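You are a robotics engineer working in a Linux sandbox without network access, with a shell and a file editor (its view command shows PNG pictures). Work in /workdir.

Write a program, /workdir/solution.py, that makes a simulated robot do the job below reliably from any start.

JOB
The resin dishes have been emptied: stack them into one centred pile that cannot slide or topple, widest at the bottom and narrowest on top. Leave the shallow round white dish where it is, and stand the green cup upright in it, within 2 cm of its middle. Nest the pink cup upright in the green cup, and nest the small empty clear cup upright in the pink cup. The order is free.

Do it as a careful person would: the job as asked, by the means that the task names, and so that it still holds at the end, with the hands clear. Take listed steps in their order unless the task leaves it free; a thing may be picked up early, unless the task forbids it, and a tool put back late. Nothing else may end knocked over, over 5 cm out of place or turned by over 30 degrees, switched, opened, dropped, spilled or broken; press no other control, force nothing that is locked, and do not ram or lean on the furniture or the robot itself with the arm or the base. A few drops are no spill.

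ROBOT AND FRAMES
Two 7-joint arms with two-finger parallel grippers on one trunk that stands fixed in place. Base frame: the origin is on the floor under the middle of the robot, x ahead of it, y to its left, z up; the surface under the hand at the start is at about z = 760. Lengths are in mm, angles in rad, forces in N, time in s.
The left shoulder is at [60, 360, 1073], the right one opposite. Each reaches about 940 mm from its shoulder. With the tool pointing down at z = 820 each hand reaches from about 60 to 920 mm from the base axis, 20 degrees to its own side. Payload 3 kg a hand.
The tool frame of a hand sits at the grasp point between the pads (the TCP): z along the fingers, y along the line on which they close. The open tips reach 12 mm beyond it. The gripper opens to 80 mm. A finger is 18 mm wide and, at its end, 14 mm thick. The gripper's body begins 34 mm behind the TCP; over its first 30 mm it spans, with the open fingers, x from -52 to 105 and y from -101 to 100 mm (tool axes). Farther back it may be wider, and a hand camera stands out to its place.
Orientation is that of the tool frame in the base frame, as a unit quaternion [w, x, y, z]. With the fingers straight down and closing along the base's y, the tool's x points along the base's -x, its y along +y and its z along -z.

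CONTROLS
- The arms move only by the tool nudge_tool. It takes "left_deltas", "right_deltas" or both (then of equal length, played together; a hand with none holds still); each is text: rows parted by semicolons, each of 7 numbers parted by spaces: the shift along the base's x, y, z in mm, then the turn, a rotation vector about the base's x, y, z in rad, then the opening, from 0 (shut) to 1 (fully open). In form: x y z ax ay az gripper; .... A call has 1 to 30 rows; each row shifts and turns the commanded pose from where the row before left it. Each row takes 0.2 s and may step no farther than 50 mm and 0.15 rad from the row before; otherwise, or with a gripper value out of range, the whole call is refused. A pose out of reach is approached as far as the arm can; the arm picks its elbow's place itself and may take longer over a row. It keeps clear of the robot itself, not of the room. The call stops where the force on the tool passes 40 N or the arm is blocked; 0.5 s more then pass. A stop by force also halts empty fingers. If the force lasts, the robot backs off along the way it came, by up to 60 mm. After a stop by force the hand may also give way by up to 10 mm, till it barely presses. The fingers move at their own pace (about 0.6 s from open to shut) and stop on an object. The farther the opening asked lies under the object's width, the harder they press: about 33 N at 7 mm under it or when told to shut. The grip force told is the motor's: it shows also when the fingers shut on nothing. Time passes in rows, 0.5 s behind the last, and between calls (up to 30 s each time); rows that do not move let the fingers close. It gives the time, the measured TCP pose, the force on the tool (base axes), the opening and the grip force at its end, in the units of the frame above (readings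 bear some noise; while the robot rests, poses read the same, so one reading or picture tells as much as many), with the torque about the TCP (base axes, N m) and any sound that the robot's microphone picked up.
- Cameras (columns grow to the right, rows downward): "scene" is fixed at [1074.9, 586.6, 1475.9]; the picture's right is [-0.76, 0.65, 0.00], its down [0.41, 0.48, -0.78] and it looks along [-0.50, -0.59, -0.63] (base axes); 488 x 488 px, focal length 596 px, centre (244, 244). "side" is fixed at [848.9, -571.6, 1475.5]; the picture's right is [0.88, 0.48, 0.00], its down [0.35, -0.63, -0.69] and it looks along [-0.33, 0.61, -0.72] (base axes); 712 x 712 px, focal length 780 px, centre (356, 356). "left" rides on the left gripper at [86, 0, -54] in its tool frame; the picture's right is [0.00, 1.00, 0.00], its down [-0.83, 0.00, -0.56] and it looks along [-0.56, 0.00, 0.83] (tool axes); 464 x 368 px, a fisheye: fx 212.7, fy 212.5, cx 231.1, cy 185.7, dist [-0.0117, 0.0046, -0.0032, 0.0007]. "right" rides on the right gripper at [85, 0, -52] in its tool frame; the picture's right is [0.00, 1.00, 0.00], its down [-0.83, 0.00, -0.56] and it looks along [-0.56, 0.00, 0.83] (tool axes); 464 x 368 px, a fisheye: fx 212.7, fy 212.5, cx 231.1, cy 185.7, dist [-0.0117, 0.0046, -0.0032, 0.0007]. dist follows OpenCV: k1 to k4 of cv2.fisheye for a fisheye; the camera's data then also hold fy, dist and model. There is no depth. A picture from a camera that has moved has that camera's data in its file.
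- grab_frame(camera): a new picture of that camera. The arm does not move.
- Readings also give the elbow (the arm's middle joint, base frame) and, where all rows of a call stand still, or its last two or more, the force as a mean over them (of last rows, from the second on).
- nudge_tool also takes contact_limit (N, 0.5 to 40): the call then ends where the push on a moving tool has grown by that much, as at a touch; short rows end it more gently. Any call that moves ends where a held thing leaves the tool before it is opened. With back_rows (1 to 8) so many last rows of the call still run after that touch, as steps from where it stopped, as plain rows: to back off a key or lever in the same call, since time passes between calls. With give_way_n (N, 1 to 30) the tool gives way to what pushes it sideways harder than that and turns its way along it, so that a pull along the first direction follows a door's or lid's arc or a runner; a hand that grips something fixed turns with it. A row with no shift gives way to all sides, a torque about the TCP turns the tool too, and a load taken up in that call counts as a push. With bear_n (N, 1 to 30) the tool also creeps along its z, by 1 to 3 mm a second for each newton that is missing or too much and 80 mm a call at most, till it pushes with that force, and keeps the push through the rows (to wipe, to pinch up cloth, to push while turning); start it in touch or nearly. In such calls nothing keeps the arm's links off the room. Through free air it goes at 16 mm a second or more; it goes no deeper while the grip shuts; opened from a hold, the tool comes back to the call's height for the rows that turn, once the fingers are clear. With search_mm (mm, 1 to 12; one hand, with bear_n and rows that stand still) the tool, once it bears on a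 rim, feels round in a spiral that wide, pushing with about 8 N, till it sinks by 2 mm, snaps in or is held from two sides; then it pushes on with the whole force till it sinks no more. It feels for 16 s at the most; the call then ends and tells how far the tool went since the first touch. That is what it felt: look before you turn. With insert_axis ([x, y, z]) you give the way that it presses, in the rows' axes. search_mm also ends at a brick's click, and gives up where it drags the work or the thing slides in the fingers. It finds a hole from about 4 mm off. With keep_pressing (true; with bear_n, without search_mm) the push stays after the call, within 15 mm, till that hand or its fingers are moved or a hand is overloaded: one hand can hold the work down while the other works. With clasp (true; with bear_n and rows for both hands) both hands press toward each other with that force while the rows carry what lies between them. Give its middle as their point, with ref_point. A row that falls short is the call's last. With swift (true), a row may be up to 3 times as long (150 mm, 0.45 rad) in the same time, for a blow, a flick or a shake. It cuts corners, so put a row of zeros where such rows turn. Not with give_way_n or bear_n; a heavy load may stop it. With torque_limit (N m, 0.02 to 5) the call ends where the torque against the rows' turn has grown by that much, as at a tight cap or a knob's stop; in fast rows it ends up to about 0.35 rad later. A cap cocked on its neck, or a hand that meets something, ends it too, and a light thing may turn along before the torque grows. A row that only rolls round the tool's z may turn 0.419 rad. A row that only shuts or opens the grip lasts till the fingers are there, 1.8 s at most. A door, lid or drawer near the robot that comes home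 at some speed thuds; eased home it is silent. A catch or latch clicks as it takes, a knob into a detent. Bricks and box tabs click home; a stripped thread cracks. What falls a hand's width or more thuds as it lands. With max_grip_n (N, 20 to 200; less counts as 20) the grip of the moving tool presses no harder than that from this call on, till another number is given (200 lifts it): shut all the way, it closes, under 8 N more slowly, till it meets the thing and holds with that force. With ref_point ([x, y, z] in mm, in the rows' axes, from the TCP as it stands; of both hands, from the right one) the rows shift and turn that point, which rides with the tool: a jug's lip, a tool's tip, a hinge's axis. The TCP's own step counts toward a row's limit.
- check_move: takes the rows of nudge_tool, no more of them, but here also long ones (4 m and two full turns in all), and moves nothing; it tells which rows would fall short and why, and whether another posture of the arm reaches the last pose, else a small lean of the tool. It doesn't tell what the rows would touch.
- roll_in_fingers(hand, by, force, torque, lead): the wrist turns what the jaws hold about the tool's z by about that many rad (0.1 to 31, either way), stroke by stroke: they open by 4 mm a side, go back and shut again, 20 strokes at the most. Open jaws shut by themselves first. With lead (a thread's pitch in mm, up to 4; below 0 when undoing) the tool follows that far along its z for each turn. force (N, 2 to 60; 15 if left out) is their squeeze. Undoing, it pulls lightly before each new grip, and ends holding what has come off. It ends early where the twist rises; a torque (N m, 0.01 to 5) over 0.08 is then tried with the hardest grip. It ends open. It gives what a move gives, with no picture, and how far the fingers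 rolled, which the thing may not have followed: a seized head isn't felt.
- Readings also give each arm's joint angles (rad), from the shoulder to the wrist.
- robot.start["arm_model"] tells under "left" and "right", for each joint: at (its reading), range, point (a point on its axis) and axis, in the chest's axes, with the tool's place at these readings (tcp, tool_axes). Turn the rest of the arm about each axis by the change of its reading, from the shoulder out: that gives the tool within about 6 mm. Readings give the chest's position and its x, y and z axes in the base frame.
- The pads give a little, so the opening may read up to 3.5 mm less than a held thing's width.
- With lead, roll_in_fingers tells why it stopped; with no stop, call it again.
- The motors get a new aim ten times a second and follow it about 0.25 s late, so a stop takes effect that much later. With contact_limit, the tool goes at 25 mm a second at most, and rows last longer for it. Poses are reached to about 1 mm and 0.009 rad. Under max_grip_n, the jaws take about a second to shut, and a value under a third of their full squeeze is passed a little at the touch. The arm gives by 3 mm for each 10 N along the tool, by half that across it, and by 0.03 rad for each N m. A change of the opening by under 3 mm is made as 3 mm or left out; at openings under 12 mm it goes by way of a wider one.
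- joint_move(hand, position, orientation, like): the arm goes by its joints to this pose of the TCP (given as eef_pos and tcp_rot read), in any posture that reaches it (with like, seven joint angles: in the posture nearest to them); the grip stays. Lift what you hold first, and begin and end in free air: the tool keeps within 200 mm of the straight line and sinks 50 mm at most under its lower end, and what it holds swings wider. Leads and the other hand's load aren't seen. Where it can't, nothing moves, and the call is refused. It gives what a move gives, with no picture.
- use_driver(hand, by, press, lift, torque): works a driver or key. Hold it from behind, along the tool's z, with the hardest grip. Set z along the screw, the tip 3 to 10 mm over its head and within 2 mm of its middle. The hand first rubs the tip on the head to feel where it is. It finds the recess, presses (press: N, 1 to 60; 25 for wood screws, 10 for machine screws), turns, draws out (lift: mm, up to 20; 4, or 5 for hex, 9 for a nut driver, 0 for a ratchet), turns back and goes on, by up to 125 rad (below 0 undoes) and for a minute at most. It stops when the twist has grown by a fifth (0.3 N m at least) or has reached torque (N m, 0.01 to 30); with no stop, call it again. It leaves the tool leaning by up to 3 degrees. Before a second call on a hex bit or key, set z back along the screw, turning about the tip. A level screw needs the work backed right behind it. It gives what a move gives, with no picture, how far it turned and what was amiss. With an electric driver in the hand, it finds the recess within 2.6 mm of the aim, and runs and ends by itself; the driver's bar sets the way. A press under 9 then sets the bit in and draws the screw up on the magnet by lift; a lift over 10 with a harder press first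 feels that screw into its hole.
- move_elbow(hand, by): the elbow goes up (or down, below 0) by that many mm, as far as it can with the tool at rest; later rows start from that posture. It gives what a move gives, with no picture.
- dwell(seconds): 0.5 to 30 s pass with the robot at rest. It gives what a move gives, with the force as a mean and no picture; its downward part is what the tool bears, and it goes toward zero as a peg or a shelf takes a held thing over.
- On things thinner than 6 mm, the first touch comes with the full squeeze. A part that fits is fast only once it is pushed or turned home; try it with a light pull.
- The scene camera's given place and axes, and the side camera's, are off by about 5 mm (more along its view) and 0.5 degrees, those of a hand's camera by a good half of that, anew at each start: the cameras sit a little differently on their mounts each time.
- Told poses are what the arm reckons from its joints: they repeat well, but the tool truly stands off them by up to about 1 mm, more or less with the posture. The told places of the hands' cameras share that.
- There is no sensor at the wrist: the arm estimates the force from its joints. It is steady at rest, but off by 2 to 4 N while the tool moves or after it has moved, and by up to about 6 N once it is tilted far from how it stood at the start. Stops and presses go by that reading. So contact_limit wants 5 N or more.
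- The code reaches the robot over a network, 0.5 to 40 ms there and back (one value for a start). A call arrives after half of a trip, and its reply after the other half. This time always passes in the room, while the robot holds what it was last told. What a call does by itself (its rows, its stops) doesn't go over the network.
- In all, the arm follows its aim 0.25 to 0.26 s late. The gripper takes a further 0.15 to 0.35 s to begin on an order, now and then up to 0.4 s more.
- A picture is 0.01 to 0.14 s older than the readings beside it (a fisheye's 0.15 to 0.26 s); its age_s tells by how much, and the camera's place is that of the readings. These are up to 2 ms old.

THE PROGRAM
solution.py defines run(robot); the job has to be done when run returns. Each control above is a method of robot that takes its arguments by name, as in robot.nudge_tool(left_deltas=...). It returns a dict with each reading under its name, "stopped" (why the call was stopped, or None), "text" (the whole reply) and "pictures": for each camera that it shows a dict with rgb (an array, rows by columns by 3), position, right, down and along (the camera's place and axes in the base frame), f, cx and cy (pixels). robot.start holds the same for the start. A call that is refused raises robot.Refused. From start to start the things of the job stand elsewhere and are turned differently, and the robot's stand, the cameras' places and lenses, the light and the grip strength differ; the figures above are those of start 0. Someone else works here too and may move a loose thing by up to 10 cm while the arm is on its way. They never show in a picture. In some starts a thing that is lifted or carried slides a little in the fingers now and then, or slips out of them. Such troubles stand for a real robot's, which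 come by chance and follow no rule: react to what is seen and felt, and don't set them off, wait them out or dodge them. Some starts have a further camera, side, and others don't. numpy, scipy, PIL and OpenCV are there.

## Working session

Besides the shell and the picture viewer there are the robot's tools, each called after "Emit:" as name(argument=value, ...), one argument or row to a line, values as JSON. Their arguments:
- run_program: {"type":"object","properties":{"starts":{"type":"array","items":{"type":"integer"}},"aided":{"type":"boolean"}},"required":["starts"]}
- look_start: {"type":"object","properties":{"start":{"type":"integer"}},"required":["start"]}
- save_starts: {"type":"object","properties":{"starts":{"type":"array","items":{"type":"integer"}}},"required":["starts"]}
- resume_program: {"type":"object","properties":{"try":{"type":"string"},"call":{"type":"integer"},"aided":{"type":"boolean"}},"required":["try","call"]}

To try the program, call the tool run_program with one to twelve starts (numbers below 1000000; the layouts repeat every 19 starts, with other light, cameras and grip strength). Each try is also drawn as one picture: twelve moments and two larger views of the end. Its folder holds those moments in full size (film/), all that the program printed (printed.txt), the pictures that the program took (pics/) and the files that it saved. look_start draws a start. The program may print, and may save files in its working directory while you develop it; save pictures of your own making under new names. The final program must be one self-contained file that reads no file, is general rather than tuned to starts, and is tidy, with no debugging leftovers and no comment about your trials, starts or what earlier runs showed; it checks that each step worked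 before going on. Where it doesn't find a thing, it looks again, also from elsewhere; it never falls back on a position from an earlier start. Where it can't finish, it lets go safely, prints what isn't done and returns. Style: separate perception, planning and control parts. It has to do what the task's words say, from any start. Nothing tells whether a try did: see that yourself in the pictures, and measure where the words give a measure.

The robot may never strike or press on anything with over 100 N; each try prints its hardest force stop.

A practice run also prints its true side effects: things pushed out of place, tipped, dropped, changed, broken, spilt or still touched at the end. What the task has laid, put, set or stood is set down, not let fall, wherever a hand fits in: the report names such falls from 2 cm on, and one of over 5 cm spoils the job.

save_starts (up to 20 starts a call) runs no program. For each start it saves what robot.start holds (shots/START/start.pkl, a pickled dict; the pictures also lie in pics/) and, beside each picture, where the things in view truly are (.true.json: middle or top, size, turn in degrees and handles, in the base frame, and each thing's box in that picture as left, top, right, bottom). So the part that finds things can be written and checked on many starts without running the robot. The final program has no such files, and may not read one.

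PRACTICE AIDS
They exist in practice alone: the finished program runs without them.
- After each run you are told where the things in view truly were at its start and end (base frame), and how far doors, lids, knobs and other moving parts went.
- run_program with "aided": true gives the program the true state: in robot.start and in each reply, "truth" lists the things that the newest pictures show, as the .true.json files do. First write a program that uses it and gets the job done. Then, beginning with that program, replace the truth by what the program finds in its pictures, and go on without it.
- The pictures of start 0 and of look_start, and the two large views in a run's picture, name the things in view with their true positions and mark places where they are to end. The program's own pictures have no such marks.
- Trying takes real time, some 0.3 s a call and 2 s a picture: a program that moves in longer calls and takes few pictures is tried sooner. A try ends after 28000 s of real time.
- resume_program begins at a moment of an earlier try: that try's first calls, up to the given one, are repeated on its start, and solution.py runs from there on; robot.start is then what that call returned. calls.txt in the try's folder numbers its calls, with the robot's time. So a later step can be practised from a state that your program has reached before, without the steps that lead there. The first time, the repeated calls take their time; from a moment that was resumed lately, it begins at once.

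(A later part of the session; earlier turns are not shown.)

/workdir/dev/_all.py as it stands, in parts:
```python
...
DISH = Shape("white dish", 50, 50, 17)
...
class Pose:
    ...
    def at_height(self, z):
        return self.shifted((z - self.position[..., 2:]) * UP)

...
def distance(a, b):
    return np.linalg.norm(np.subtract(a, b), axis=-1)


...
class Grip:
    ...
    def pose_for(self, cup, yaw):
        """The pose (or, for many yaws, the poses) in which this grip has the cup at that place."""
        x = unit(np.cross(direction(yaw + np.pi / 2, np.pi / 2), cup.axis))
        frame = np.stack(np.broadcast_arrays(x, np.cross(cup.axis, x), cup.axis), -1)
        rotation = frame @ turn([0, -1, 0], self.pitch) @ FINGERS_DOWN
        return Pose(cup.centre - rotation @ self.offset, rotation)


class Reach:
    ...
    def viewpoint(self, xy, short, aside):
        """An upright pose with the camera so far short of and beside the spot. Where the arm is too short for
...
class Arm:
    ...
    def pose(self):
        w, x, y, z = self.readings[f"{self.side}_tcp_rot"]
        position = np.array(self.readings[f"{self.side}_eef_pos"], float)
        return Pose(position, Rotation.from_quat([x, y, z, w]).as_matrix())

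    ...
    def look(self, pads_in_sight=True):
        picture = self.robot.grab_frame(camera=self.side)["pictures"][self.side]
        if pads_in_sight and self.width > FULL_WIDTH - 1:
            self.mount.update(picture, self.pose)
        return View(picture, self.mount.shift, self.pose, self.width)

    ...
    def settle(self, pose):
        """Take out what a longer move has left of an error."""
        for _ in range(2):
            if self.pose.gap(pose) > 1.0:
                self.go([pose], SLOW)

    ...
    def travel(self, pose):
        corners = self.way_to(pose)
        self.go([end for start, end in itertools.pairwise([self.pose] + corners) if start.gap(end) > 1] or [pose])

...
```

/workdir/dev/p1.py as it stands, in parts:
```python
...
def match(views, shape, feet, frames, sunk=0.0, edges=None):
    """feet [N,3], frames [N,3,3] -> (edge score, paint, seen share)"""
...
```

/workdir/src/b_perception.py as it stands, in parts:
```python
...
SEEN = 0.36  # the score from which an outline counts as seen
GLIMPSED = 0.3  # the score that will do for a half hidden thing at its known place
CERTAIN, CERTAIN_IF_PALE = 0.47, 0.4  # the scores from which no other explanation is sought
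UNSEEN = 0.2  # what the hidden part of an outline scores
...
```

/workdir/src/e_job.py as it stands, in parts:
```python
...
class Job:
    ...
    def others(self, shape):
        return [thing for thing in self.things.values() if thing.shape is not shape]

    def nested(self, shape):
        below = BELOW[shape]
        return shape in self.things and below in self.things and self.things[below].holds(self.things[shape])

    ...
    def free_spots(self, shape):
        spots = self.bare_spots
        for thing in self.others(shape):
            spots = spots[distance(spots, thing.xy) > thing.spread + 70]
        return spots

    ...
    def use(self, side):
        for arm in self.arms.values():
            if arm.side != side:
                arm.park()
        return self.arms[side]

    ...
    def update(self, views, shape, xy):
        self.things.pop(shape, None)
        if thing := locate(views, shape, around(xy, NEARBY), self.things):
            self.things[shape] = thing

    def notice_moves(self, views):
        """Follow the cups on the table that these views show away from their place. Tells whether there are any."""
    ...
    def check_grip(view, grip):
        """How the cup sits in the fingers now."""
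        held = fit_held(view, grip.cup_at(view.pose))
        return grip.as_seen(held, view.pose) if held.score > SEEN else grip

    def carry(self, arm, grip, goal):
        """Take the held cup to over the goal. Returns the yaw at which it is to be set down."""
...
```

```bash
cd /workdir; cat src/e_job.py
```

```text
# ======================================================================================
# The job
# ======================================================================================

SURVEYS = ((660, 220, 1020), (600, 60, 980), (700, 420, 980), (780, 150, 980))  # x, y to the arm's side, z
NEARBY = 130.0  # how far a thing is sought round the place where it was
SEARCH_ORDER = (GREEN, PINK, CLEAR, DISH)  # the plainest to see come first
MOST_ROUNDS = 40


class Job:
    """Keeps track of where the vessels are, and moves one cup after the other into the pile."""

    def __init__(self, robot):
        self.arms = {side: Arm(robot, side) for side in ("left", "right")}
        self.reaches = {side: arm.reach for side, arm in self.arms.items()}
        self.things = {}  # shape -> the vessel as last seen
        self.hunches = {}  # shape -> where to look first for a vessel that has to be seen again
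        self.bare_spots = np.empty((0, 2))

    # ---- what is known

    def others(self, shape):
        return [thing for thing in self.things.values() if thing.shape is not shape]

    def nested(self, shape):
        below = BELOW[shape]
        return shape in self.things and below in self.things and self.things[below].holds(self.things[shape])

    def undone(self):
        return [cup for cup in PILE[1:] if not self.nested(cup)]

    def free_spots(self, shape):
        spots = self.bare_spots
        for thing in self.others(shape):
            spots = spots[distance(spots, thing.xy) > thing.spread + 70]
        return spots

    def doubt(self, shape, xy):
        self.things.pop(shape, None)
        self.hunches[shape] = xy

    # ---- looking

    def use(self, side):
        for arm in self.arms.values():
            if arm.side != side:
                arm.park()
        return self.arms[side]

    def survey(self, x, y, z):
        """Look over the table with both hands for the vessels that are not known."""
        views = []
        for arm in self.arms.values():
            if y < 200:
                self.use(arm.side)
            arm.travel(upright_pose([x, y * arm.reach.sign], z))
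            views.append(arm.look())
        spots = grid(*(np.arange(*span, 40.0) for span in WORK_AREA.T))
        bare = np.any([view.shows_bare_table(spots, 55) for view in views], axis=0)
        self.bare_spots = np.unique(np.vstack([self.bare_spots, spots[bare]]), axis=0)
        for shape in SEARCH_ORDER:
            if shape not in self.things and (thing := locate(views, shape, WORK_AREA, self.things, hasty=True)):
                self.things[shape] = thing

    def inspect(self, shape, xy):
        """Look closely, from two sides, for the vessel near a spot, and, if it tops the pile, for the dish
        under it. Tells whether the vessel is there."""
        arm = self.use(min(self.arms.values(), key=lambda a: distance(a.reach.shoulder[:2], xy) + 200 * a.parked).side)
        views = []
        for short, aside in ((86, -45), (36, 45)):
            arm.travel(arm.reach.viewpoint(xy, short, aside * arm.reach.sign))
            views.append(arm.look())
        self.update(views, shape, xy)
        if shape is not DISH and self.nested(shape):
            self.update(views, DISH, xy)
        self.notice_moves(views)
        return shape in self.things

    def update(self, views, shape, xy):
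        self.things.pop(shape, None)
        if thing := locate(views, shape, around(xy, NEARBY), self.things):
            self.things[shape] = thing

    def notice_moves(self, views):
        """Follow the cups on the table that these views show away from their place. Tells whether there are any."""
        moved = {}
        for shape, cup in self.things.items():
            if shape is not DISH and cup.tilt == 0 and not cup.raised:
                seen = fit_standing(apart_from(views, shape, self.others(shape)), shape, around(cup.xy, NEARBY))
                if seen.score > CERTAIN_IF_PALE and distance(seen.xy, cup.xy) > 18:
                    moved[shape] = seen
        self.things.update(moved)
        return bool(moved)

    def find(self, shape):
        """Look where the vessel should be, then over the table from one place after another."""
        if shape in self.hunches and self.inspect(shape, self.hunches.pop(shape)):
            return True
        for place in SURVEYS:
            self.survey(*place)
            if shape in self.things and self.inspect(shape, self.things[shape].xy):
                return True
        return False

    # ---- moving a cup

    def choose_transfer(self, cup, seat):
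        for plan in plan_transfers(cup, seat, self.others(cup.shape), self.free_spots(cup.shape), self.reaches):
            arm = self.use(plan.side)
            pick, place = plan.grip.pose_for(cup, plan.pick_yaw), plan.grip.pose_for(plan.goal, plan.place_yaw)
            if arm.can_follow(arm.way_to(pick) + [pick.shifted(50 * UP), place.shifted(70 * UP), place]):
                return plan
        raise Setback(f"neither arm can move the {cup.shape.name}")

    def confirm(self, cup, views):
        """The cup as these views show it, if it is still about where it was."""
        seen = refit(views, cup, self.others(cup.shape))
        if seen is None:
            raise Setback(f"the {cup.shape.name} is not where it was")
        return seen

    def pick(self, arm, cup, plan):
        """Come down round the cup in stages, looking at each, and close on it."""
        arm.travel(arm.reach.overhead(plan.grip.pose_for(cup, plan.pick_yaw)))
        cup = self.confirm(cup, [high := arm.look()])
        if self.notice_moves([high]):
            raise Setback("another cup has been moved")
        pose = plan.grip.pose_for(cup, plan.pick_yaw)
        arm.go([pose.at_height(cup.top + 30)], CARRYING)
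        cup = self.confirm(cup, [high, arm.look()])
        if arm.lower(plan.grip.pose_for(cup, plan.pick_yaw)) > 5:
            raise Setback(f"the fingers met something on the way down to the {cup.shape.name}")
        between = fit_held(arm.look(pads_in_sight=False), cup)
        if between.score < GLIMPSED or distance(between.centre, cup.centre) > 8:
            raise Setback(f"the {cup.shape.name} is not between the fingers")
        if not arm.take_hold(plan.grip.opening):
            raise Setback(f"the fingers did not take hold of the {cup.shape.name}")

    @staticmethod
    def check_grip(view, grip):
        """How the cup sits in the fingers now."""
        held = fit_held(view, grip.cup_at(view.pose))
        return grip.as_seen(held, view.pose) if held.score > SEEN else grip

    def carry(self, arm, grip, goal):
        """Take the held cup to over the goal. Returns the yaw at which it is to be set down."""
        obstacles = self.others(grip.shape)
        yaw, effort = arm.reach.best_yaw(grip, goal, obstacles)
        if not np.isfinite(effort):
            raise Setback(f"the place for the {grip.shape.name} is out of reach")
        end = grip.pose_for(goal, yaw)
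        arm.go(carry_route(arm.reach, arm.pose, end, grip, obstacles, self.free_spots(grip.shape)), CARRYING)
        return yaw

    def sight_support(self, view, grip):
        """The vessel that the held cup goes into, or None if the view doesn't show it."""
        support = self.things[BELOW[grip.shape]]
        hidden = [grip.cup_at(view.pose)] + ([] if support.shape.hue else self.others(support.shape))
        seen = fit_standing([view.without(hidden)], support.shape, around(support.xy, NEARBY), seated=True)
        return seen if seen.score > SEEN else None

    def seek_support(self, arm, grip):
        """Look for that vessel from one side after another, as the held cup may be hiding it."""
        for aside in side_steps(arm.reach, arm.pose, grip, self.others(grip.shape)):
            arm.go([arm.pose.at_height(aside.position[2]), aside], CARRYING)
            if support := self.sight_support(arm.look(), grip):
                return support
        below = BELOW[grip.shape]
        self.doubt(below, self.things[below].xy)
        raise Setback(f"the {below.name} is not where it was")

    def aim(self, arm, grip, goal):
        """Bring the held cup over the vessel it goes into, until the pictures show both where they should be."""
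        support = None
        for _ in range(4):
            yaw = self.carry(arm, grip, goal)
            view = arm.look()
            grip = self.check_grip(view, grip)
            support = self.sight_support(view, grip) or support or self.seek_support(arm, grip)
            if distance(support.xy, self.things[support.shape].xy) > 8:
                for lower in PILE[:PILE.index(support.shape)]:
                    self.things[lower] = Thing.standing(lower, support.xy, lower.seat)
            self.things[support.shape] = support
            goal = Thing.standing(grip.shape, support.xy, grip.shape.seat)
            if distance(grip.cup_at(arm.pose).xy, goal.xy) < 12:
                return grip, grip.pose_for(goal, yaw)
        raise Setback(f"the {grip.shape.name} could not be lined up")

    def put_aside(self, arm, grip):
        """Lower the held cup onto the nearest free spot in reach or, failing that, onto what is under it."""
        spots, obstacles = self.free_spots(grip.shape), self.others(grip.shape)
        spots = spots[np.argsort(distance(spots, arm.pose.position[:2]))]
        goals = [Thing.standing(grip.shape, spot) for spot in spots]
        goals += [Thing.lying(grip.shape, spot, heading) for spot in spots for heading in YAWS[::9]]
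        goal = next((goal for goal in goals if np.isfinite(arm.reach.best_yaw(grip, goal, obstacles)[1])), None)
        try:
            if goal:
                self.carry(arm, grip, goal)
        finally:
            if arm.holding:
                height = grip.cup_at(arm.pose).hull()[:, 2].min() - TABLE_Z
                arm.lower(arm.pose.shifted((RELEASE_GAP - height) * UP))

    def transfer(self, cup, seat):
        """Move the cup into its seat, or a stage toward it. However that ends, it has to be seen again."""
        self.doubt(cup.shape, cup.xy)
        plan = self.choose_transfer(cup, seat)
        arm, grip = self.use(plan.side), plan.grip
        try:
            self.pick(arm, cup, plan)
            arm.go([arm.pose.at_height(carry_height(arm.reach, arm.pose, grip, self.others(cup.shape)))], CARRYING)
            grip = self.check_grip(arm.look(), grip)
            if plan.goal is seat:
                grip, pose = self.aim(arm, grip, seat)
            else:
                yaw = self.carry(arm, grip, plan.goal)
                grip = self.check_grip(arm.look(), grip)
                pose = grip.pose_for(plan.goal, yaw)
            if arm.lower(pose.shifted(RELEASE_GAP * UP)) > 12:
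                raise Setback(f"the {cup.shape.name} met something on its way down")
        except Setback:
            if arm.holding:
                self.put_aside(arm, grip)
            raise
        finally:
            if arm.opening < FULL_WIDTH:
                self.doubt(cup.shape, grip.cup_at(arm.pose).xy)
            arm.let_go()

    # ---- the whole

    def advance(self):
        """Do the next thing that the pile needs. Tells whether there is more to try."""
        if self.hunches:
            self.find(min(self.hunches, key=SEARCH_ORDER.index))
            return True
        if not self.undone():
            return False
        shape = self.undone()[0]
        below = BELOW[shape]
        for needed in (below, shape):
            if needed not in self.things:
                return self.find(needed)
        inside = [cup for cup in PILE[PILE.index(shape) + 1:]
                  if cup in self.things and distance(self.things[cup].xy, self.things[shape].xy) < 40]
        if inside:
            self.transfer(self.things[inside[-1]], None)
        else:
            self.transfer(self.things[shape], Thing.standing(shape, self.things[below].xy, shape.seat))
        return True

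    def work(self):
        self.survey(*SURVEYS[0])
        if DISH in self.things:
            self.doubt(DISH, self.things[DISH].xy)
        for _ in range(MOST_ROUNDS):
            try:
                if not self.advance():
                    break
            except Setback as setback:
                print(f"Setback: {setback}.")

    def finish(self):
        for arm in self.arms.values():
            arm.let_go()
            arm.park()


def run(robot):
    job = Job(robot)
    for step in (job.work, job.finish):
        try:
            step()
        except (Setback, robot.Refused) as trouble:
            print(f"Stopped: {trouble}.")
    for cup in job.undone():
        print(f"Not done: the {cup.name} is not nested in the {BELOW[cup].name}.")
    if not job.undone():
        print("Done: the green, pink and clear cups are nested in the white dish.")
```

```bash
cd /workdir; rm -rf src_v4; cp -r src src_v4
python3 - <<'E'
import re
p='src/b_perception.py'; s=open(p).read()
s=s.replace('''CERTAIN, CERTAIN_IF_PALE''','''IN_HAND = 0.25  # and for a cup that the fingers are known to hold
CERTAIN, CERTAIN_IF_PALE''',1)
open(p,'w').write(s)
p='src/e_job.py'; s=open(p).read()
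s=s.replace("if held.score > SEEN else grip","if held.score > IN_HAND else grip")
s=s.replace('''        spots, obstacles = self.free_spots(grip.shape), self.others(grip.shape)
        spots = spots[np.argsort''','''        grip = self.check_grip(arm.look(), grip)
        spots, obstacles = self.free_spots(grip.shape), self.others(grip.shape)
        spots = spots[np.argsort''')
s=s.replace('''                self.carry(arm, grip, goal)
        finally:
            if arm.holding:
                height''','''                yaw = self.carry(arm, grip, goal)
                grip = self.check_grip(arm.look(), grip)
                arm.settle(grip.pose_for(goal, yaw).at_height(arm.pose.position[2]))
        finally:
            if arm.holding:
                height''')
open(p,'w').write(s)
E
diff -r src_v4 src; ls dev; cat dev/inj_drop.py; cat dev/logwrap.py; sed -n 1,60p dev/ev16.py
```

```text
diff -r src_v4/b_perception.py src/b_perception.py
7a8
> IN_HAND = 0.25  # and for a cup that the fingers are known to hold
diff -r src_v4/e_job.py src/e_job.py
144c144
<         return grip.as_seen(held, view.pose) if held.score > SEEN else grip
---
>         return grip.as_seen(held, view.pose) if held.score > IN_HAND else grip
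191a192
>         grip = self.check_grip(arm.look(), grip)
199c200,202
<                 self.carry(arm, grip, goal)
---
>                 yaw = self.carry(arm, grip, goal)
>                 grip = self.check_grip(arm.look(), grip)
>                 arm.settle(grip.pose_for(goal, yaw).at_height(arm.pose.position[2]))
_all.py
armlib.py
base.py
cam.py
data.py
digest.py
ev1.py
ev10.py
ev11.py
ev12.py
ev13.py
ev14.py
ev15.py
ev16.py
ev2.py
ev3.py
ev4.py
ev5.py
ev6.py
ev7.py
ev8.py
events.py
exp_carry.py
explore.py
explore2.py
gaps.py
inj_drop.py
inj_move.py
inj_support.py
lib.py
logwrap.py
moved.py
p1.py
padtest.py
pairs.py
show.py
showlog.py
t_grip.py
v1.py


# ---- development: lets go of a cup on purpose on the way to the pile
import zlib as _z
_INJ={'armed':False,'done':False}
_carry0=Job.carry; _rows0=Arm._rows; _init0=Job.__init__
def _init(self,robot):
    _init0(self,robot)
    rng=np.random.default_rng(_z.crc32(robot.start['pictures']['scene']['rgb'].tobytes()[:3000])+SALT)
    _INJ.update(shape=PILE[rng.choice([1,2,3],p=WEIGHTS)],d=float(rng.uniform(*RANGE)))
    print('INJECT drop',_INJ['shape'].name,'%.0f mm before the goal'%_INJ['d'])
def _carry(self,arm,grip,goal):
    _INJ['armed']=not _INJ['done'] and grip.shape is _INJ['shape'] and goal.foot[2]>TABLE_Z+1; _INJ['goal']=goal.xy; _INJ['grip']=grip
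    try: return _carry0(self,arm,grip,goal)
    finally: _INJ['armed']=False
def _rows(self,poses):
    if _INJ['armed']:
        near=[i for i,p in enumerate(poses) if distance(_INJ['grip'].cup_at(p).xy,_INJ['goal'])<_INJ['d']+3]
        if near:
            k=near[0]; poses=poses[:k+1]+[poses[k]]*2
            rows=_rows0(self,poses); key=next(iter(rows)); r=rows[key].split('; ')
            r=[x if i<k else ' '.join(x.split()[:6]+['1']) for i,x in enumerate(r)]
            _INJ.update(done=True,armed=False)
            return {key:'; '.join(r)}
    return _rows0(self,poses)
Job.__init__=_init; Job.carry=_carry; Arm._rows=_rows


# ---- development wrapper -------------------------------------------------
import pickle as _pk, sys as _sys, time as _time, traceback as _tb
_inner_run = run
_N={'green silicone cup':GREEN,'pink silicone cup':PINK,'spare cup':CLEAR,'coaster mould':DISH}
_T={}; _S={'t':0,'n':0}
def _stack(d):
    fr=_sys._getframe(d); names=[]
    while fr and len(names)<9:
        if not fr.f_code.co_name.startswith(('_','<')): names.append(fr.f_code.co_name)
        fr=fr.f_back
    return names
class _Logged:
    def __init__(s, robot):
        s._r = robot; s.start = robot.start; s.Refused = robot.Refused; s.log = [('start', {}, robot.start, '')]
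    def __getattr__(s, name):
        f = getattr(s._r, name)
        def call(**kw):
            r = f(**kw); names=_stack(2); _S['n']+=1; _S['t']=r.get('time',_S['t'])
            s.log.append((name, kw, r, '<'.join(names) + ':'))
            if r.get('stopped'): print('  #%d t%.1f STOP %s: %s'%(_S['n'],_S['t'],'<'.join(names[:4]),r['stopped']))
            if name=='check_move' and 'short' in r['text']: print('  check',r['text'])
            if name=='grab_frame':
                for t in r.get('truth',[]):
                    if t['name'] in _N: _T[_N[t['name']]]=t
            return r
        return call
def _traced(f):
    def g(*a,**k):
        t0=_time.process_time(); r=f(*a,**k); dt=_time.process_time()-t0
        sh=r.shape if r else getattr(a[1],'shape',a[1]); t=_T.get(sh)
        if f.__name__=='fit_standing' and _stack(2)[0] in ('fits','refit','notice_moves'): return r
        s='  #%d t%.1f %s %s %s'%(_S['n'],_S['t'],f.__name__,_stack(2)[0],sh.name)
        if r: s+=' %s tilt %.0f score %.2f'%(r.centre.round(1),np.degrees(r.tilt),r.score)
        else: s+=' NONE'
        if t: s+=' | err %s true tilt %s'%((r.centre-t['centre']).round(1) if r else t['centre'],t['tilt'])
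        print(s+' (%.1fs)'%dt); return r
    return g
locate=_traced(locate); refit=_traced(refit); fit_held=_traced(fit_held); fit_standing=_traced(fit_standing)
_choose=Job.choose_transfer
def _ct(self,cup,seat):
    t0=_time.process_time(); p=_choose(self,cup,seat)
    print('PLAN',cup.shape.name,p.side,'pitch',round(float(p.grip.pitch),2),'yaws %.2f %.2f'%(p.pick_yaw,p.place_yaw),'seat' if p.goal is seat else (p.goal.xy,round(float(p.goal.tilt),1)),'effort %.1f (%.1fs)'%(p.effort,_time.process_time()-t0)); return p
Job.choose_transfer=_ct
def run(robot):
    np.set_printoptions(suppress=True)
    w = _Logged(robot)
    out = _sys.stdout; _sys.stdout = open('out.txt', 'w')
    try:
        _inner_run(w)
    except Exception:
        _tb.print_exc(file=_sys.stdout); raise
    finally:
        print('END',[(t['centre'],t['tilt']) for t in map(_T.get,PILE) if t])
        _sys.stdout.close(); _sys.stdout = out
        _pk.dump(w.log, open('log.pkl', 'wb'))
        print(''.join(dict.fromkeys(l for l in open('out.txt') if l.startswith(('Setback','Stopped','Not done','Done')))),end='')
from pairs import *
from multiprocessing import Pool
def one(run):
    for name,i,fs,tr in pairs(run):
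        if not all(k in tr for k in('dish','green','pink')) or abs(tr['pink']['centre'][2]-816)>3 or tr['pink']['tilt']>4: continue
        T={k:upright(tr,k) for k in('dish','green','pink')}; c=tr.get('clear')
        if distance(fs[0]['pos'][:2],T['pink'].xy)>100 or c and distance(c['centre'][:2],T['pink'].xy)<240: continue
        T={k:Thing.standing(SH[k],t.xy,SH[k].seat) for k,t in T.items()}; V=[view(f) for f in fs]; area=around(T['pink'].xy,NEARBY)
        A,B=(apart_from(V,CLEAR,list(T.values()),r) for r in(False,True))
        r=[fit_standing(A,CLEAR,area),fit_lying(A,CLEAR,area),fit_askew(B,CLEAR,area,T['pink'])]
        print(name,i,' | '.join('%.2f %s'%(t.score,(t.centre-T['pink'].centre).round()) for t in r),int(np.degrees(r[2].tilt)),flush=True); return
if __name__=='__main__':
    runs=sorted(sum((glob.glob('/workdir/runs/'+p) for p in sys.argv[1:]),[]))
    with Pool(2) as p: p.map(one,runs,1)
```

```bash
cd /workdir; python3 - <<'E'
import glob,re,collections,numpy as np
D=collections.defaultdict(list)
for f in sorted(glob.glob('runs/01[2-9]_*/out.txt')+glob.glob('runs/02*/out.txt')):
    for l in open(f):
        m=re.match(r'\s+#\d+ t[\d.]+ (\w+) (\w+) (white dish|green cup|pink cup|clear cup) (.*)',l)
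        if m:
            s=re.search(r'score ([\d.]+)',m[4]); D[m[1],m[2],m[3]].append(float(s[1]) if s else 0)
for k,v in sorted(D.items()):
    v=np.array(v); w=v[v>0]
    print(k,len(v),'none',(v==0).sum(),np.percentile(w,[0,5,25,50,100]).round(2) if len(w) else '')
E
```

```text
('fit_held', 'check_grip', 'clear cup') 153 none 0 [0.33 0.42 0.47 0.49 0.53]
('fit_held', 'check_grip', 'green cup') 139 none 0 [0.39 0.48 0.5  0.52 0.54]
('fit_held', 'check_grip', 'pink cup') 187 none 0 [0.3  0.45 0.5  0.52 0.57]
('fit_held', 'pick', 'clear cup') 85 none 0 [0.13 0.44 0.49 0.53 0.56]
('fit_held', 'pick', 'green cup') 70 none 0 [0.37 0.5  0.52 0.54 0.57]
('fit_held', 'pick', 'pink cup') 91 none 0 [0.44 0.48 0.53 0.55 0.59]
('fit_standing', 'sight_support', 'green cup') 68 none 0 [0.12 0.33 0.43 0.44 0.63]
('fit_standing', 'sight_support', 'pink cup') 66 none 0 [0.11 0.35 0.44 0.45 0.61]
('fit_standing', 'sight_support', 'white dish') 71 none 0 [0.21 0.38 0.4  0.41 0.49]
('locate', 'confirm', 'clear cup') 77 none 4 [0.4  0.46 0.53 0.55 0.65]
('locate', 'confirm', 'green cup') 51 none 0 [0.53 0.55 0.56 0.57 0.65]
('locate', 'confirm', 'pink cup') 54 none 0 [0.56 0.56 0.58 0.6  0.62]
('locate', 'inspect', 'clear cup') 28 none 0 [0.39 0.4  0.46 0.51 0.56]
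('locate', 'inspect', 'green cup') 25 none 0 [0.53 0.56 0.58 0.59 0.61]
('locate', 'inspect', 'pink cup') 27 none 0 [0.54 0.55 0.56 0.58 0.62]
('locate', 'inspect', 'white dish') 24 none 0 [0.41 0.47 0.48 0.49 0.52]
('locate', 'survey', 'clear cup') 72 none 1 [0.39 0.41 0.46 0.48 0.58]
('locate', 'survey', 'green cup') 67 none 0 [0.5  0.54 0.56 0.58 0.64]
('locate', 'survey', 'pink cup') 67 none 0 [0.46 0.51 0.59 0.6  0.64]
('locate', 'survey', 'white dish') 67 none 0 [0.39 0.4  0.44 0.46 0.53]
('locate', 'update', 'clear cup') 67 none 4 [0.37 0.39 0.43 0.46 0.57]
('locate', 'update', 'green cup') 50 none 0 [0.52 0.53 0.57 0.6  0.65]
('locate', 'update', 'pink cup') 72 none 0 [0.52 0.56 0.59 0.6  0.63]
('locate', 'update', 'white dish') 146 none 0 [0.34 0.35 0.37 0.37 0.52]
('refit', 'confirm', 'clear cup') 123 none 3 [0.39 0.43 0.51 0.54 0.62]
('refit', 'confirm', 'green cup') 94 none 3 [0.43 0.54 0.56 0.58 0.66]
('refit', 'confirm', 'pink cup') 134 none 5 [0.52 0.55 0.58 0.6  0.65]
```

View /workdir/start0/pics/000_side.png

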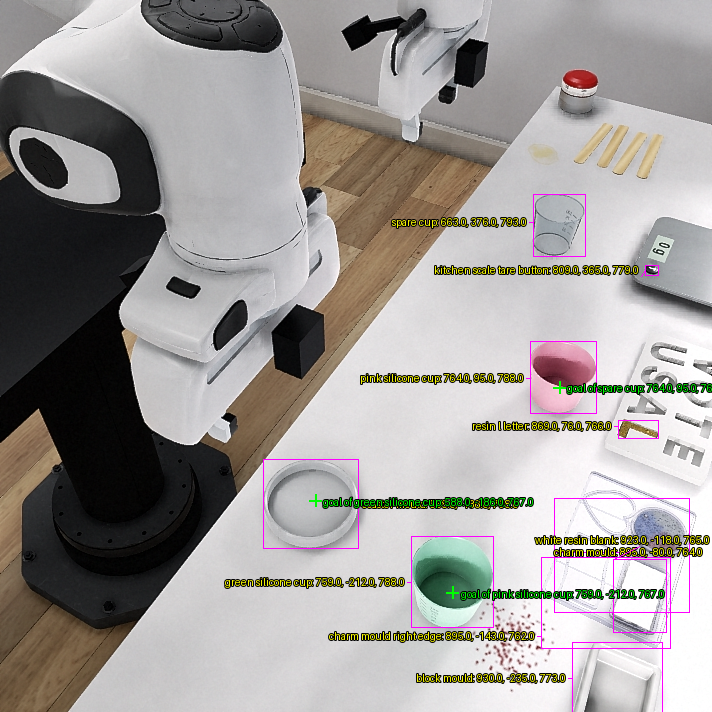

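```bash
cd /workdir; python3 - <<'E'
p='src/e_job.py'; s=open(p).read()
s=s.replace('''NEARBY = 130.0''','''CLOSE_LOOKS = (((86, -45), (36, 45)), ((130, 60), (10, -70)))  # pairs of camera places: short of a spot, beside it
NEARBY = 130.0''',1)
old=s[s.index('        """Look closely, from two sides'):s.index('    def update(self, views')]
new='''        """Look closely for the vessel near a spot, from two sides and, if need be, two more; if it tops the pile,
        also for the dish under it. Tells whether the vessel is there."""
        arm = self.use(min(self.arms.values(), key=lambda a: distance(a.reach.shoulder[:2], xy) + 200 * a.parked).side)
        for pair in CLOSE_LOOKS:
            views = []
            for short, aside in pair:
                arm.travel(arm.reach.viewpoint(xy, short, aside * arm.reach.sign))
                views.append(arm.look())
            self.update(views, shape, xy)
            if shape is not DISH and self.nested(shape):
                self.update(views, DISH, xy)
            self.notice_moves(views)
            if shape in self.things:
                return True
        return False

'''
s=s.replace(old,new)
open(p,'w').write(s)
E
echo "CLOSE_LOOKS=CLOSE_LOOKS[::-1]" > /tmp/x.py; ./build.sh dev /tmp/x.py; cat dev/digest.py
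```

```text
1247 solution.py
import sys,glob,re
for run in sorted(glob.glob(sys.argv[1]+'*')):
    print('==',run)
    for l in open(run+'/out.txt'):
        l=l.rstrip()
        m=re.search(r'score ([\d.]+) \| err \[(.*?)\] true tilt (\S+)',l)
        if m:
            e=[abs(float(x)) for x in m.group(2).split()]; sc=float(m.group(1)); sv='survey' in l
            if max(e)<(5 if sv else 2.8) and sc>(0.39 if ('sight' in l or sv) else 0.43) and float(m.group(3))<4 and ' tilt 0 ' in l or (max(e)<2.8 and 'fit_held' in l and sc>0.43 and float(m.group(3))<4): continue
        if l.startswith('PLAN') and 'pitch 0.0 ' in l and 'seat' in l: continue
        if l.startswith('Done'): continue
        print(l[:200])
```

Emit:
run_program(
  starts=[36,4,9,13],
  aided=true,
)

```text
start 36: the program ran to its end; ended at 133 s after 90 calls; force stops 0; side effects: none; picture: runs/021_start36/film.png
truly, at the start (base frame, mm): green silicone cup middle [719.0, -325.0, 788.0], turned 167.0 degrees; coaster mould middle [808.0, -7.0, 768.0], turned 2.0 degrees; pink silicone cup middle [626.0, 129.0, 788.0], turned 21.0 degrees; spare cup middle [722.0, 435.0, 793.0], turned 89.0 degrees
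truly, at the end (base frame, mm): green silicone cup middle [809.0, -8.0, 792.0], turned -173.0 degrees; coaster mould middle [808.0, -7.0, 768.0], turned 2.0 degrees; pink silicone cup middle [809.0, -8.0, 816.0], turned 2.0 degrees; spare cup middle [809.0, -8.0, 828.0], turned 49.0 degrees; silver key clip middle [655.0, -611.0, 762.0], turned -90.0 degrees; brass key clip middle [645.0, -656.0, 762.0], turned -90.0 degrees; key ring middle [614.0, -774.0, 766.0], turned 35.0 degrees; oval flag charm middle [782.0, -741.0, 912.0], turned -90.0 degrees; stir stick middle [684.0, 732.0, 761.0], turned -94.0 degrees; key ring middle [669.0, -751.0, 766.0], turned -90.0 degrees; key ring middle [642.0, -774.0, 766.0], turned -65.0 degrees; sanding block middle [800.0, -635.0, 775.0], turned 0.0 degrees; fittings tray middle [645.0, -790.0, 768.0], turned -90.0 degrees; stir stick middle [716.0, 740.0, 761.0], turned -89.0 degrees; timer dial middle [615.0, 840.0, 808.0], turned to 0.0 degrees (shut 0.0, open 355.0); key ring middle [671.0, -784.0, 766.0], turned -50.0 degrees
truly, parts that move: kitchen scale tare button slides from 0 (shut) to 2 (open) mm: -0 at the start, -0 to -0 on the way, -0 at the end; letter mould left edge turns from 0 (shut) to 80 (open) degrees: 0 at the start, 0 to 0 on the way, 0 at the end; letter mould right edge turns from 0 (shut) to 80 (open) degrees: 0 at the start, 0 to 0 on the way, 0 at the end; charm mould left edge turns from 0 (shut) to 80 (open) degrees: 0 at the start, 0 to 0 on the way, 0 at the end; charm mould right edge turns from 0 (shut) to 80 (open) degrees: -0 at the start, -0 to -0 on the way, -0 at the end; timer dial turns from 0 (shut) to 355 (open) degrees: 0 at the start, 0 to 0 on the way, 0 at the end; silver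 key clip gate turns from 0 (shut) to 30 (open) degrees: -0 at the start, -0 to -0 on the way, -0 at the end; brass key clip gate turns from 0 (shut) to 30 (open) degrees: -0 at the start, -0 to -0 on the way, -0 at the end
Done: the green, pink and clear cups are nested in the white dish.

start 4: the program ran to its end; ended at 169 s after 135 calls; force stops 0; side effects: none; picture: runs/021_start4/film.png
truly, at the start (base frame, mm): green silicone cup middle [570.0, -95.0, 788.0], turned -86.0 degrees; coaster mould middle [631.0, -240.0, 768.0], turned 74.0 degrees; pink silicone cup middle [593.0, 281.0, 788.0], turned -174.0 degrees; spare cup middle [545.0, 111.0, 793.0], turned -115.0 degrees
truly, at the end (base frame, mm): green silicone cup middle [633.0, -241.0, 792.0], turned -103.0 degrees; coaster mould middle [631.0, -240.0, 768.0], turned 74.0 degrees; pink silicone cup middle [633.0, -241.0, 817.0], turned 164.0 degrees; spare cup middle [633.0, -242.0, 829.0], turned -146.0 degrees; silver key clip middle [605.0, -661.0, 762.0], turned -90.0 degrees; brass key clip middle [595.0, -706.0, 762.0], turned -90.0 degrees; stir stick middle [634.0, 682.0, 761.0], turned -94.0 degrees; stir stick middle [666.0, 690.0, 761.0], turned -89.0 degrees; stir stick middle [698.0, 682.0, 761.0], turned -92.0 degrees; art brush middle [795.0, -540.0, 765.0], turned -88.0 degrees; oval flag charm middle [732.0, -791.0, 912.0], turned -90.0 degrees; stir stick middle [730.0, 690.0, 761.0], turned -87.0 degrees; sanding block middle [750.0, -685.0, 775.0], turned 0.0 degrees; kitchen scale tare button middle [809.0, 365.0, 779.0], slid to -0.0 (shut 0.0, open 2.0); key ring middle [619.0, -801.0, 766.0], turned -90.0 degrees; key ring middle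 [564.0, -824.0, 766.0], turned 35.0 degrees
truly, parts that move: letter mould left edge turns from 0 (shut) to 80 (open) degrees: 0 at the start, 0 to 0 on the way, 0 at the end; letter mould right edge turns from 0 (shut) to 80 (open) degrees: 0 at the start, 0 to 0 on the way, 0 at the end; charm mould left edge turns from 0 (shut) to 80 (open) degrees: 0 at the start, 0 to 0 on the way, 0 at the end; kitchen scale tare button slides from 0 (shut) to 2 (open) mm: -0 at the start, -0 to -0 on the way, -0 at the end; charm mould right edge turns from 0 (shut) to 80 (open) degrees: -0 at the start, -0 to -0 on the way, -0 at the end; timer dial turns from 0 (shut) to 355 (open) degrees: 0 at the start, 0 to 0 on the way, 0 at the end
Setback: the cup slipped out of the fingers.
Done: the green, pink and clear cups are nested in the white dish.

start 9: the program ran to its end; ended at 159 s after 118 calls; force stops 0; side effects: none; picture: runs/021_start9/film.png
truly, at the start (base frame, mm): green silicone cup middle [604.0, -469.0, 788.0], turned -175.0 degrees; coaster mould middle [763.0, -343.0, 768.0], turned 40.0 degrees; pink silicone cup middle [673.0, 60.0, 788.0], turned -124.0 degrees; spare cup middle [760.0, 340.0, 793.0], turned 87.0 degrees; resin l letter middle [919.0, 77.0, 766.0], turned -90.0 degrees; letter mould right edge middle [944.0, 82.0, 765.0], turned to 0.0 degrees (shut 0.0, open 80.0); letter mould middle [945.0, 150.0, 765.0], turned -90.0 degrees; letter mould left edge middle [943.0, 216.0, 765.0], turned to 0.0 degrees (shut 0.0, open 80.0)
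truly, at the end (base frame, mm): green silicone cup middle [765.0, -344.0, 792.0], turned -164.0 degrees; coaster mould middle [763.0, -343.0, 768.0], turned 40.0 degrees; pink silicone cup middle [765.0, -344.0, 817.0], turned -154.0 degrees; spare cup middle [764.0, -344.0, 829.0], turned 25.0 degrees; silver key clip middle [655.0, -661.0, 762.0], turned -90.0 degrees; brass key clip middle [645.0, -706.0, 762.0], turned -90.0 degrees; stir stick middle [684.0, 682.0, 761.0], turned -94.0 degrees; timer dial middle [615.0, 790.0, 808.0], turned to 0.0 degrees (shut 0.0, open 355.0); stir stick middle [716.0, 690.0, 761.0], turned -89.0 degrees; kitchen timer middle [615.0, 790.0, 777.0], turned -90.0 degrees; stir stick middle [748.0, 682.0, 761.0], turned -92.0 degrees; oval flag charm middle [782.0, -791.0, 912.0], turned -90.0 degrees; key ring middle [614.0, -824.0, 766.0], turned 35.0 degrees
truly, parts that move: letter mould right edge turns from 0 (shut) to 80 (open) degrees: 0 at the start, 0 to 0 on the way, 0 at the end; letter mould left edge turns from 0 (shut) to 80 (open) degrees: 0 at the start, 0 to 0 on the way, 0 at the end; kitchen scale tare button slides from 0 (shut) to 2 (open) mm: -0 at the start, -0 to -0 on the way, -0 at the end; charm mould right edge turns from 0 (shut) to 80 (open) degrees: -0 at the start, -0 to -0 on the way, -0 at the end; charm mould left edge turns from 0 (shut) to 80 (open) degrees: 0 at the start, 0 to 0 on the way, 0 at the end; timer dial turns from 0 (shut) to 355 (open) degrees: 0 at the start, 0 to 0 on the way, 0 at the end
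Done: the green, pink and clear cups are nested in the white dish.

start 13: the program ran to its end; ended at 118 s after 84 calls; force stops 0; side effects: none; picture: runs/021_start13/film.png
truly, at the start (base frame, mm): green silicone cup middle [660.0, -288.0, 788.0], turned 58.0 degrees; coaster mould middle [766.0, -75.0, 768.0], turned 6.0 degrees; pink silicone cup middle [760.0, 158.0, 788.0], turned -83.0 degrees; spare cup middle [704.0, 314.0, 793.0], turned -58.0 degrees; kitchen scale tare button middle [809.0, 365.0, 779.0], slid to -0.0 (shut 0.0, open 2.0); charm mould right edge middle [895.0, -143.0, 762.0], turned to -0.0 degrees (shut 0.0, open 80.0)
truly, at the end (base frame, mm): green silicone cup middle [768.0, -76.0, 792.0], turned 69.0 degrees; coaster mould middle [766.0, -75.0, 768.0], turned 6.0 degrees; pink silicone cup middle [768.0, -77.0, 816.0], turned -133.0 degrees; spare cup middle [767.0, -76.0, 828.0], turned -88.0 degrees; silver key clip middle [605.0, -661.0, 762.0], turned -90.0 degrees; brass key clip middle [595.0, -706.0, 762.0], turned -90.0 degrees; stir stick middle [634.0, 682.0, 761.0], turned -94.0 degrees; stir stick middle [666.0, 690.0, 761.0], turned -89.0 degrees; timer dial middle [565.0, 790.0, 808.0], turned to 0.0 degrees (shut 0.0, open 355.0); stir stick middle [698.0, 682.0, 761.0], turned -92.0 degrees; kitchen timer middle [565.0, 790.0, 777.0], turned -90.0 degrees; art brush middle [795.0, -540.0, 765.0], turned -88.0 degrees; oval flag charm middle [732.0, -791.0, 912.0], turned -90.0 degrees; stir stick middle [730.0, 690.0, 761.0], turned -87.0 degrees; sanding block middle [750.0, -685.0, 775.0], turned 0.0 degrees; kitchen scale tare button middle [809.0, 365.0, 779.0], slid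 to -0.0 (shut 0.0, open 2.0)
truly, parts that move: kitchen scale tare button slides from 0 (shut) to 2 (open) mm: -0 at the start, -0 to -0 on the way, -0 at the end; charm mould right edge turns from 0 (shut) to 80 (open) degrees: -0 at the start, -0 to -0 on the way, -0 at the end; letter mould left edge turns from 0 (shut) to 80 (open) degrees: 0 at the start, 0 to 0 on the way, 0 at the end; letter mould right edge turns from 0 (shut) to 80 (open) degrees: 0 at the start, 0 to 0 on the way, 0 at the end; charm mould left edge turns from 0 (shut) to 80 (open) degrees: 0 at the start, 0 to 0 on the way, 0 at the end; timer dial turns from 0 (shut) to 355 (open) degrees: 0 at the start, 0 to 0 on the way, 0 at the end
Done: the green, pink and clear cups are nested in the white dish.
```

```bash
cd /workdir; python3 dev/digest.py runs/021_; grep -h "locate update" runs/021_*/out.txt | cut -c1-130
```

```text
== runs/021_start13
  #34 t45.6 locate update white dish [766.5 -76.2 768.5] tilt 0 score 0.40 | err [ 0.5 -1.2  0.5] true tilt 0 (0.3s)
PLAN pink cup left pitch 0.3 yaws 0.17 -0.52 seat effort 8.5 (0.0s)
  #59 t80.2 locate update white dish [766.6 -76.5 768.5] tilt 0 score 0.37 | err [ 0.6 -1.5  0.5] true tilt 0 (0.3s)
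PLAN clear cup left pitch 0.42 yaws 0.00 -0.52 seat effort 8.0 (0.0s)
  #83 t113.6 locate update clear cup [766.9 -75.4 826.5] tilt 0 score 0.38 | err [-0.1  0.6 -1.5] true tilt 2 (0.3s)
  #83 t113.6 locate update white dish [766.4 -76.  768.5] tilt 0 score 0.40 | err [ 0.4 -1.   0.5] true tilt 0 (0.3s)
END [([766.0, -75.0, 768.0], 0), ([768.0, -76.0, 792.0], 0), ([768.0, -77.0, 816.0], 0), ([767.0, -76.0, 828.0], 2)]
== runs/021_start36
PLAN green cup right pitch 0.3 yaws 0.00 0.35 seat effort 4.8 (0.0s)
  #35 t52.8 locate update white dish [806.7  -7.2 768.5] tilt 0 score 0.35 | err [-1.3 -0.2  0.5] true tilt 0 (0.3s)
PLAN pink cup right pitch 0.3 yaws 0.70 0.35 seat effort 7.7 (0.0s)
  #61 t87.9 locate update white dish [806.4  -7.6 768.5] tilt 0 score 0.35 | err [-1.6 -0.6  0.5] true tilt 0 (0.3s)
PLAN clear cup left pitch 0.42 yaws 0.17 -0.52 seat effort 8.1 (0.0s)
  #89 t128.9 locate update clear cup [808.9  -8.7 826.5] tilt 0 score 0.39 | err [-0.1 -0.7 -1.5] true tilt 0 (0.3s)
  #89 t128.9 locate update white dish [806.7  -8.8 768.5] tilt 0 score 0.35 | err [-1.3 -1.8  0.5] true tilt 0 (0.3s)
END [([808.0, -7.0, 768.0], 0), ([809.0, -8.0, 792.0], 0), ([809.0, -8.0, 816.0], 0), ([809.0, -8.0, 828.0], 0)]
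== runs/021_start4
  #36 t43.6 locate update white dish [ 631.3 -240.7  768.5] tilt 0 score 0.40 | err [ 0.3 -0.7  0.5] true tilt 0 (0.3s)
PLAN pink cup left pitch 0.42 yaws -0.17 -0.87 seat effort 7.9 (0.0s)
  #51 t61.9 STOP follow<go<transfer<advance: stopped in row 3 (left hand): the held thing left the tool; the commanded pose is now the measured one
  #54 t70.4 STOP follow<go<carry<aim: stopped in row 24 (left hand): the held thing left the tool; the commanded pose is now the measured one
Setback: the cup slipped out of the fingers.
Setback: the cup slipped out of the fingers.
  #109 t134.7 locate update white dish [ 631.1 -239.9  768.5] tilt 0 score 0.40 | err [0.1 0.1 0.5] true tilt 0 (0.3s)
  #134 t165.7 locate update white dish [ 631.4 -239.7  768.5] tilt 0 score 0.39 | err [0.4 0.3 0.5] true tilt 0 (0.3s)
END [([631.0, -240.0, 768.0], 0), ([633.0, -241.0, 792.0], 0), ([633.0, -241.0, 817.0], 0), ([633.0, -242.0, 829.0], 2)]
== runs/021_start9
  #35 t46.1 locate update white dish [ 761.9 -343.1  768.5] tilt 0 score 0.40 | err [-1.1 -0.1  0.5] true tilt 0 (0.2s)
  #63 t80.9 locate update white dish [ 762.3 -343.   768.5] tilt 0 score 0.40 | err [-0.7  0.   0.5] true tilt 0 (0.3s)
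PLAN clear cup left pitch 0.0 yaws 0.00 -0.35 (array([640., 160.]), 0.0) effort 8.6 (1.8s)
PLAN clear cup right pitch 0.17 yaws 0.70 0.00 seat effort 6.5 (0.0s)
  #117 t154.8 locate update clear cup [ 761.7 -343.   826.5] tilt 0 score 0.43 | err [-2.3  1.  -2.5] true tilt 2 (0.3s)
  #117 t154.8 locate update white dish [ 762.2 -342.1  768.5] tilt 0 score 0.40 | err [-0.8  0.9  0.5] true tilt 0 (0.3s)
END [([763.0, -343.0, 768.0], 0), ([765.0, -344.0, 792.0], 0), ([765.0, -344.0, 817.0], 0), ([764.0, -344.0, 829.0], 2)]
  #9 t16.2 locate update white dish [767.  -76.3 768.5] tilt 0 score 0.50 | err [ 1.  -1.3  0.5] true tilt 0 (0.2s)
  #34 t45.6 locate update green cup [767.3 -76.9 791.5] tilt 0 score 0.60 | err [-0.7 -0.9 -0.5] true tilt 0 (0.2s)
  #34 t45.6 locate update white dish [766.5 -76.2 768.5] tilt 0 score 0.40 | err [ 0.5 -1.2  0.5] true tilt 0 (0.3s)
  #59 t80.2 locate update pink cup [768.4 -77.7 815.5] tilt 0 score 0.56 | err [ 0.4 -1.7 -0.5] true tilt 0 (0.2s)
  #59 t80.2 locate update white dish [766.6 -76.5 768.5] tilt 0 score 0.37 | err [ 0.6 -1.5  0.5] true tilt 0 (0.3s)
  #83 t113.6 locate update clear cup [766.9 -75.4 826.5] tilt 0 score 0.38 | err [-0.1  0.6 -1.5] true tilt 2 (0.3s)
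  #83 t113.6 locate update white dish [766.4 -76.  768.5] tilt 0 score 0.40 | err [ 0.4 -1.   0.5] true tilt 0 (0.3s)
  #9 t17.8 locate update white dish [807.   -5.9 768.5] tilt 0 score 0.44 | err [-1.   1.1  0.5] true tilt 0 (0.2s)
  #35 t52.8 locate update green cup [807.6  -6.4 791.5] tilt 0 score 0.57 | err [-1.4  1.6 -0.5] true tilt 0 (0.2s)
  #35 t52.8 locate update white dish [806.7  -7.2 768.5] tilt 0 score 0.35 | err [-1.3 -0.2  0.5] true tilt 0 (0.3s)
  #61 t87.9 locate update pink cup [807.7  -7.2 815.5] tilt 0 score 0.56 | err [-1.3  0.8 -0.5] true tilt 0 (0.2s)
  #61 t87.9 locate update white dish [806.4  -7.6 768.5] tilt 0 score 0.35 | err [-1.6 -0.6  0.5] true tilt 0 (0.3s)
  #89 t128.9 locate update clear cup [808.9  -8.7 826.5] tilt 0 score 0.39 | err [-0.1 -0.7 -1.5] true tilt 0 (0.3s)
  #89 t128.9 locate update white dish [806.7  -8.8 768.5] tilt 0 score 0.35 | err [-1.3 -1.8  0.5] true tilt 0 (0.3s)
  #9 t15.3 locate update white dish [ 631.5 -241.1  768.5] tilt 0 score 0.50 | err [ 0.5 -1.1  0.5] true tilt 0 (0.2s)
  #36 t43.6 locate update green cup [ 632.1 -241.   791.5] tilt 0 score 0.61 | err [ 0.1  0.  -0.5] true tilt 0 (0.2s)
  #36 t43.6 locate update white dish [ 631.3 -240.7  768.5] tilt 0 score 0.40 | err [ 0.3 -0.7  0.5] true tilt 0 (0.3s)
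  #61 t79.2 locate update pink cup [672.6 -13.2 787.5] tilt 0 score 0.60 | err [-0.4 -0.2 -0.5] true tilt 0 (0.2s)
  #83 t106.4 locate update pink cup [672.4 -13.1 787.5] tilt 0 score 0.62 | err [ 0.4 -0.1 -0.5] true tilt 0 (0.2s)
  #109 t134.7 locate update pink cup [ 633.2 -240.7  815.5] tilt 0 score 0.59 | err [ 0.2  0.3 -1.5] true tilt 0 (0.2s)
  #109 t134.7 locate update white dish [ 631.1 -239.9  768.5] tilt 0 score 0.40 | err [0.1 0.1 0.5] true tilt 0 (0.3s)
  #134 t165.7 locate update clear cup [ 635.2 -243.3  826.5] tilt 0 score 0.48 | err [ 2.2 -1.3 -2.5] true tilt 2 (0.3s)
  #134 t165.7 locate update white dish [ 631.4 -239.7  768.5] tilt 0 score 0.39 | err [0.4 0.3 0.5] true tilt 0 (0.3s)
  #9 t16.3 locate update white dish [ 761.8 -344.3  768.5] tilt 0 score 0.51 | err [-1.2 -1.3  0.5] true tilt 0 (0.2s)
  #35 t46.1 locate update green cup [ 762.8 -343.6  791.5] tilt 0 score 0.63 | err [-1.2  0.4 -0.5] true tilt 0 (0.2s)
  #35 t46.1 locate update white dish [ 761.9 -343.1  768.5] tilt 0 score 0.40 | err [-1.1 -0.1  0.5] true tilt 0 (0.2s)
  #63 t80.9 locate update pink cup [ 763.6 -343.6  815.5] tilt 0 score 0.59 | err [-0.4  0.4 -1.5] true tilt 0 (0.2s)
  #63 t80.9 locate update white dish [ 762.3 -343.   768.5] tilt 0 score 0.40 | err [-0.7  0.   0.5] true tilt 0 (0.3s)
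  #89 t114.4 locate update clear cup [639.1 160.  792.5] tilt 0 score 0.50 | err [-0.9 -1.  -0.5] true tilt 0 (0.2s)
  #117 t154.8 locate update clear cup [ 761.7 -343.   826.5] tilt 0 score 0.43 | err [-2.3  1.  -2.5] true tilt 2 (0.3s)
  #117 t154.8 locate update white dish [ 762.2 -342.1  768.5] tilt 0 score 0.40 | err [-0.8  0.9  0.5] true tilt 0 (0.3s)
```

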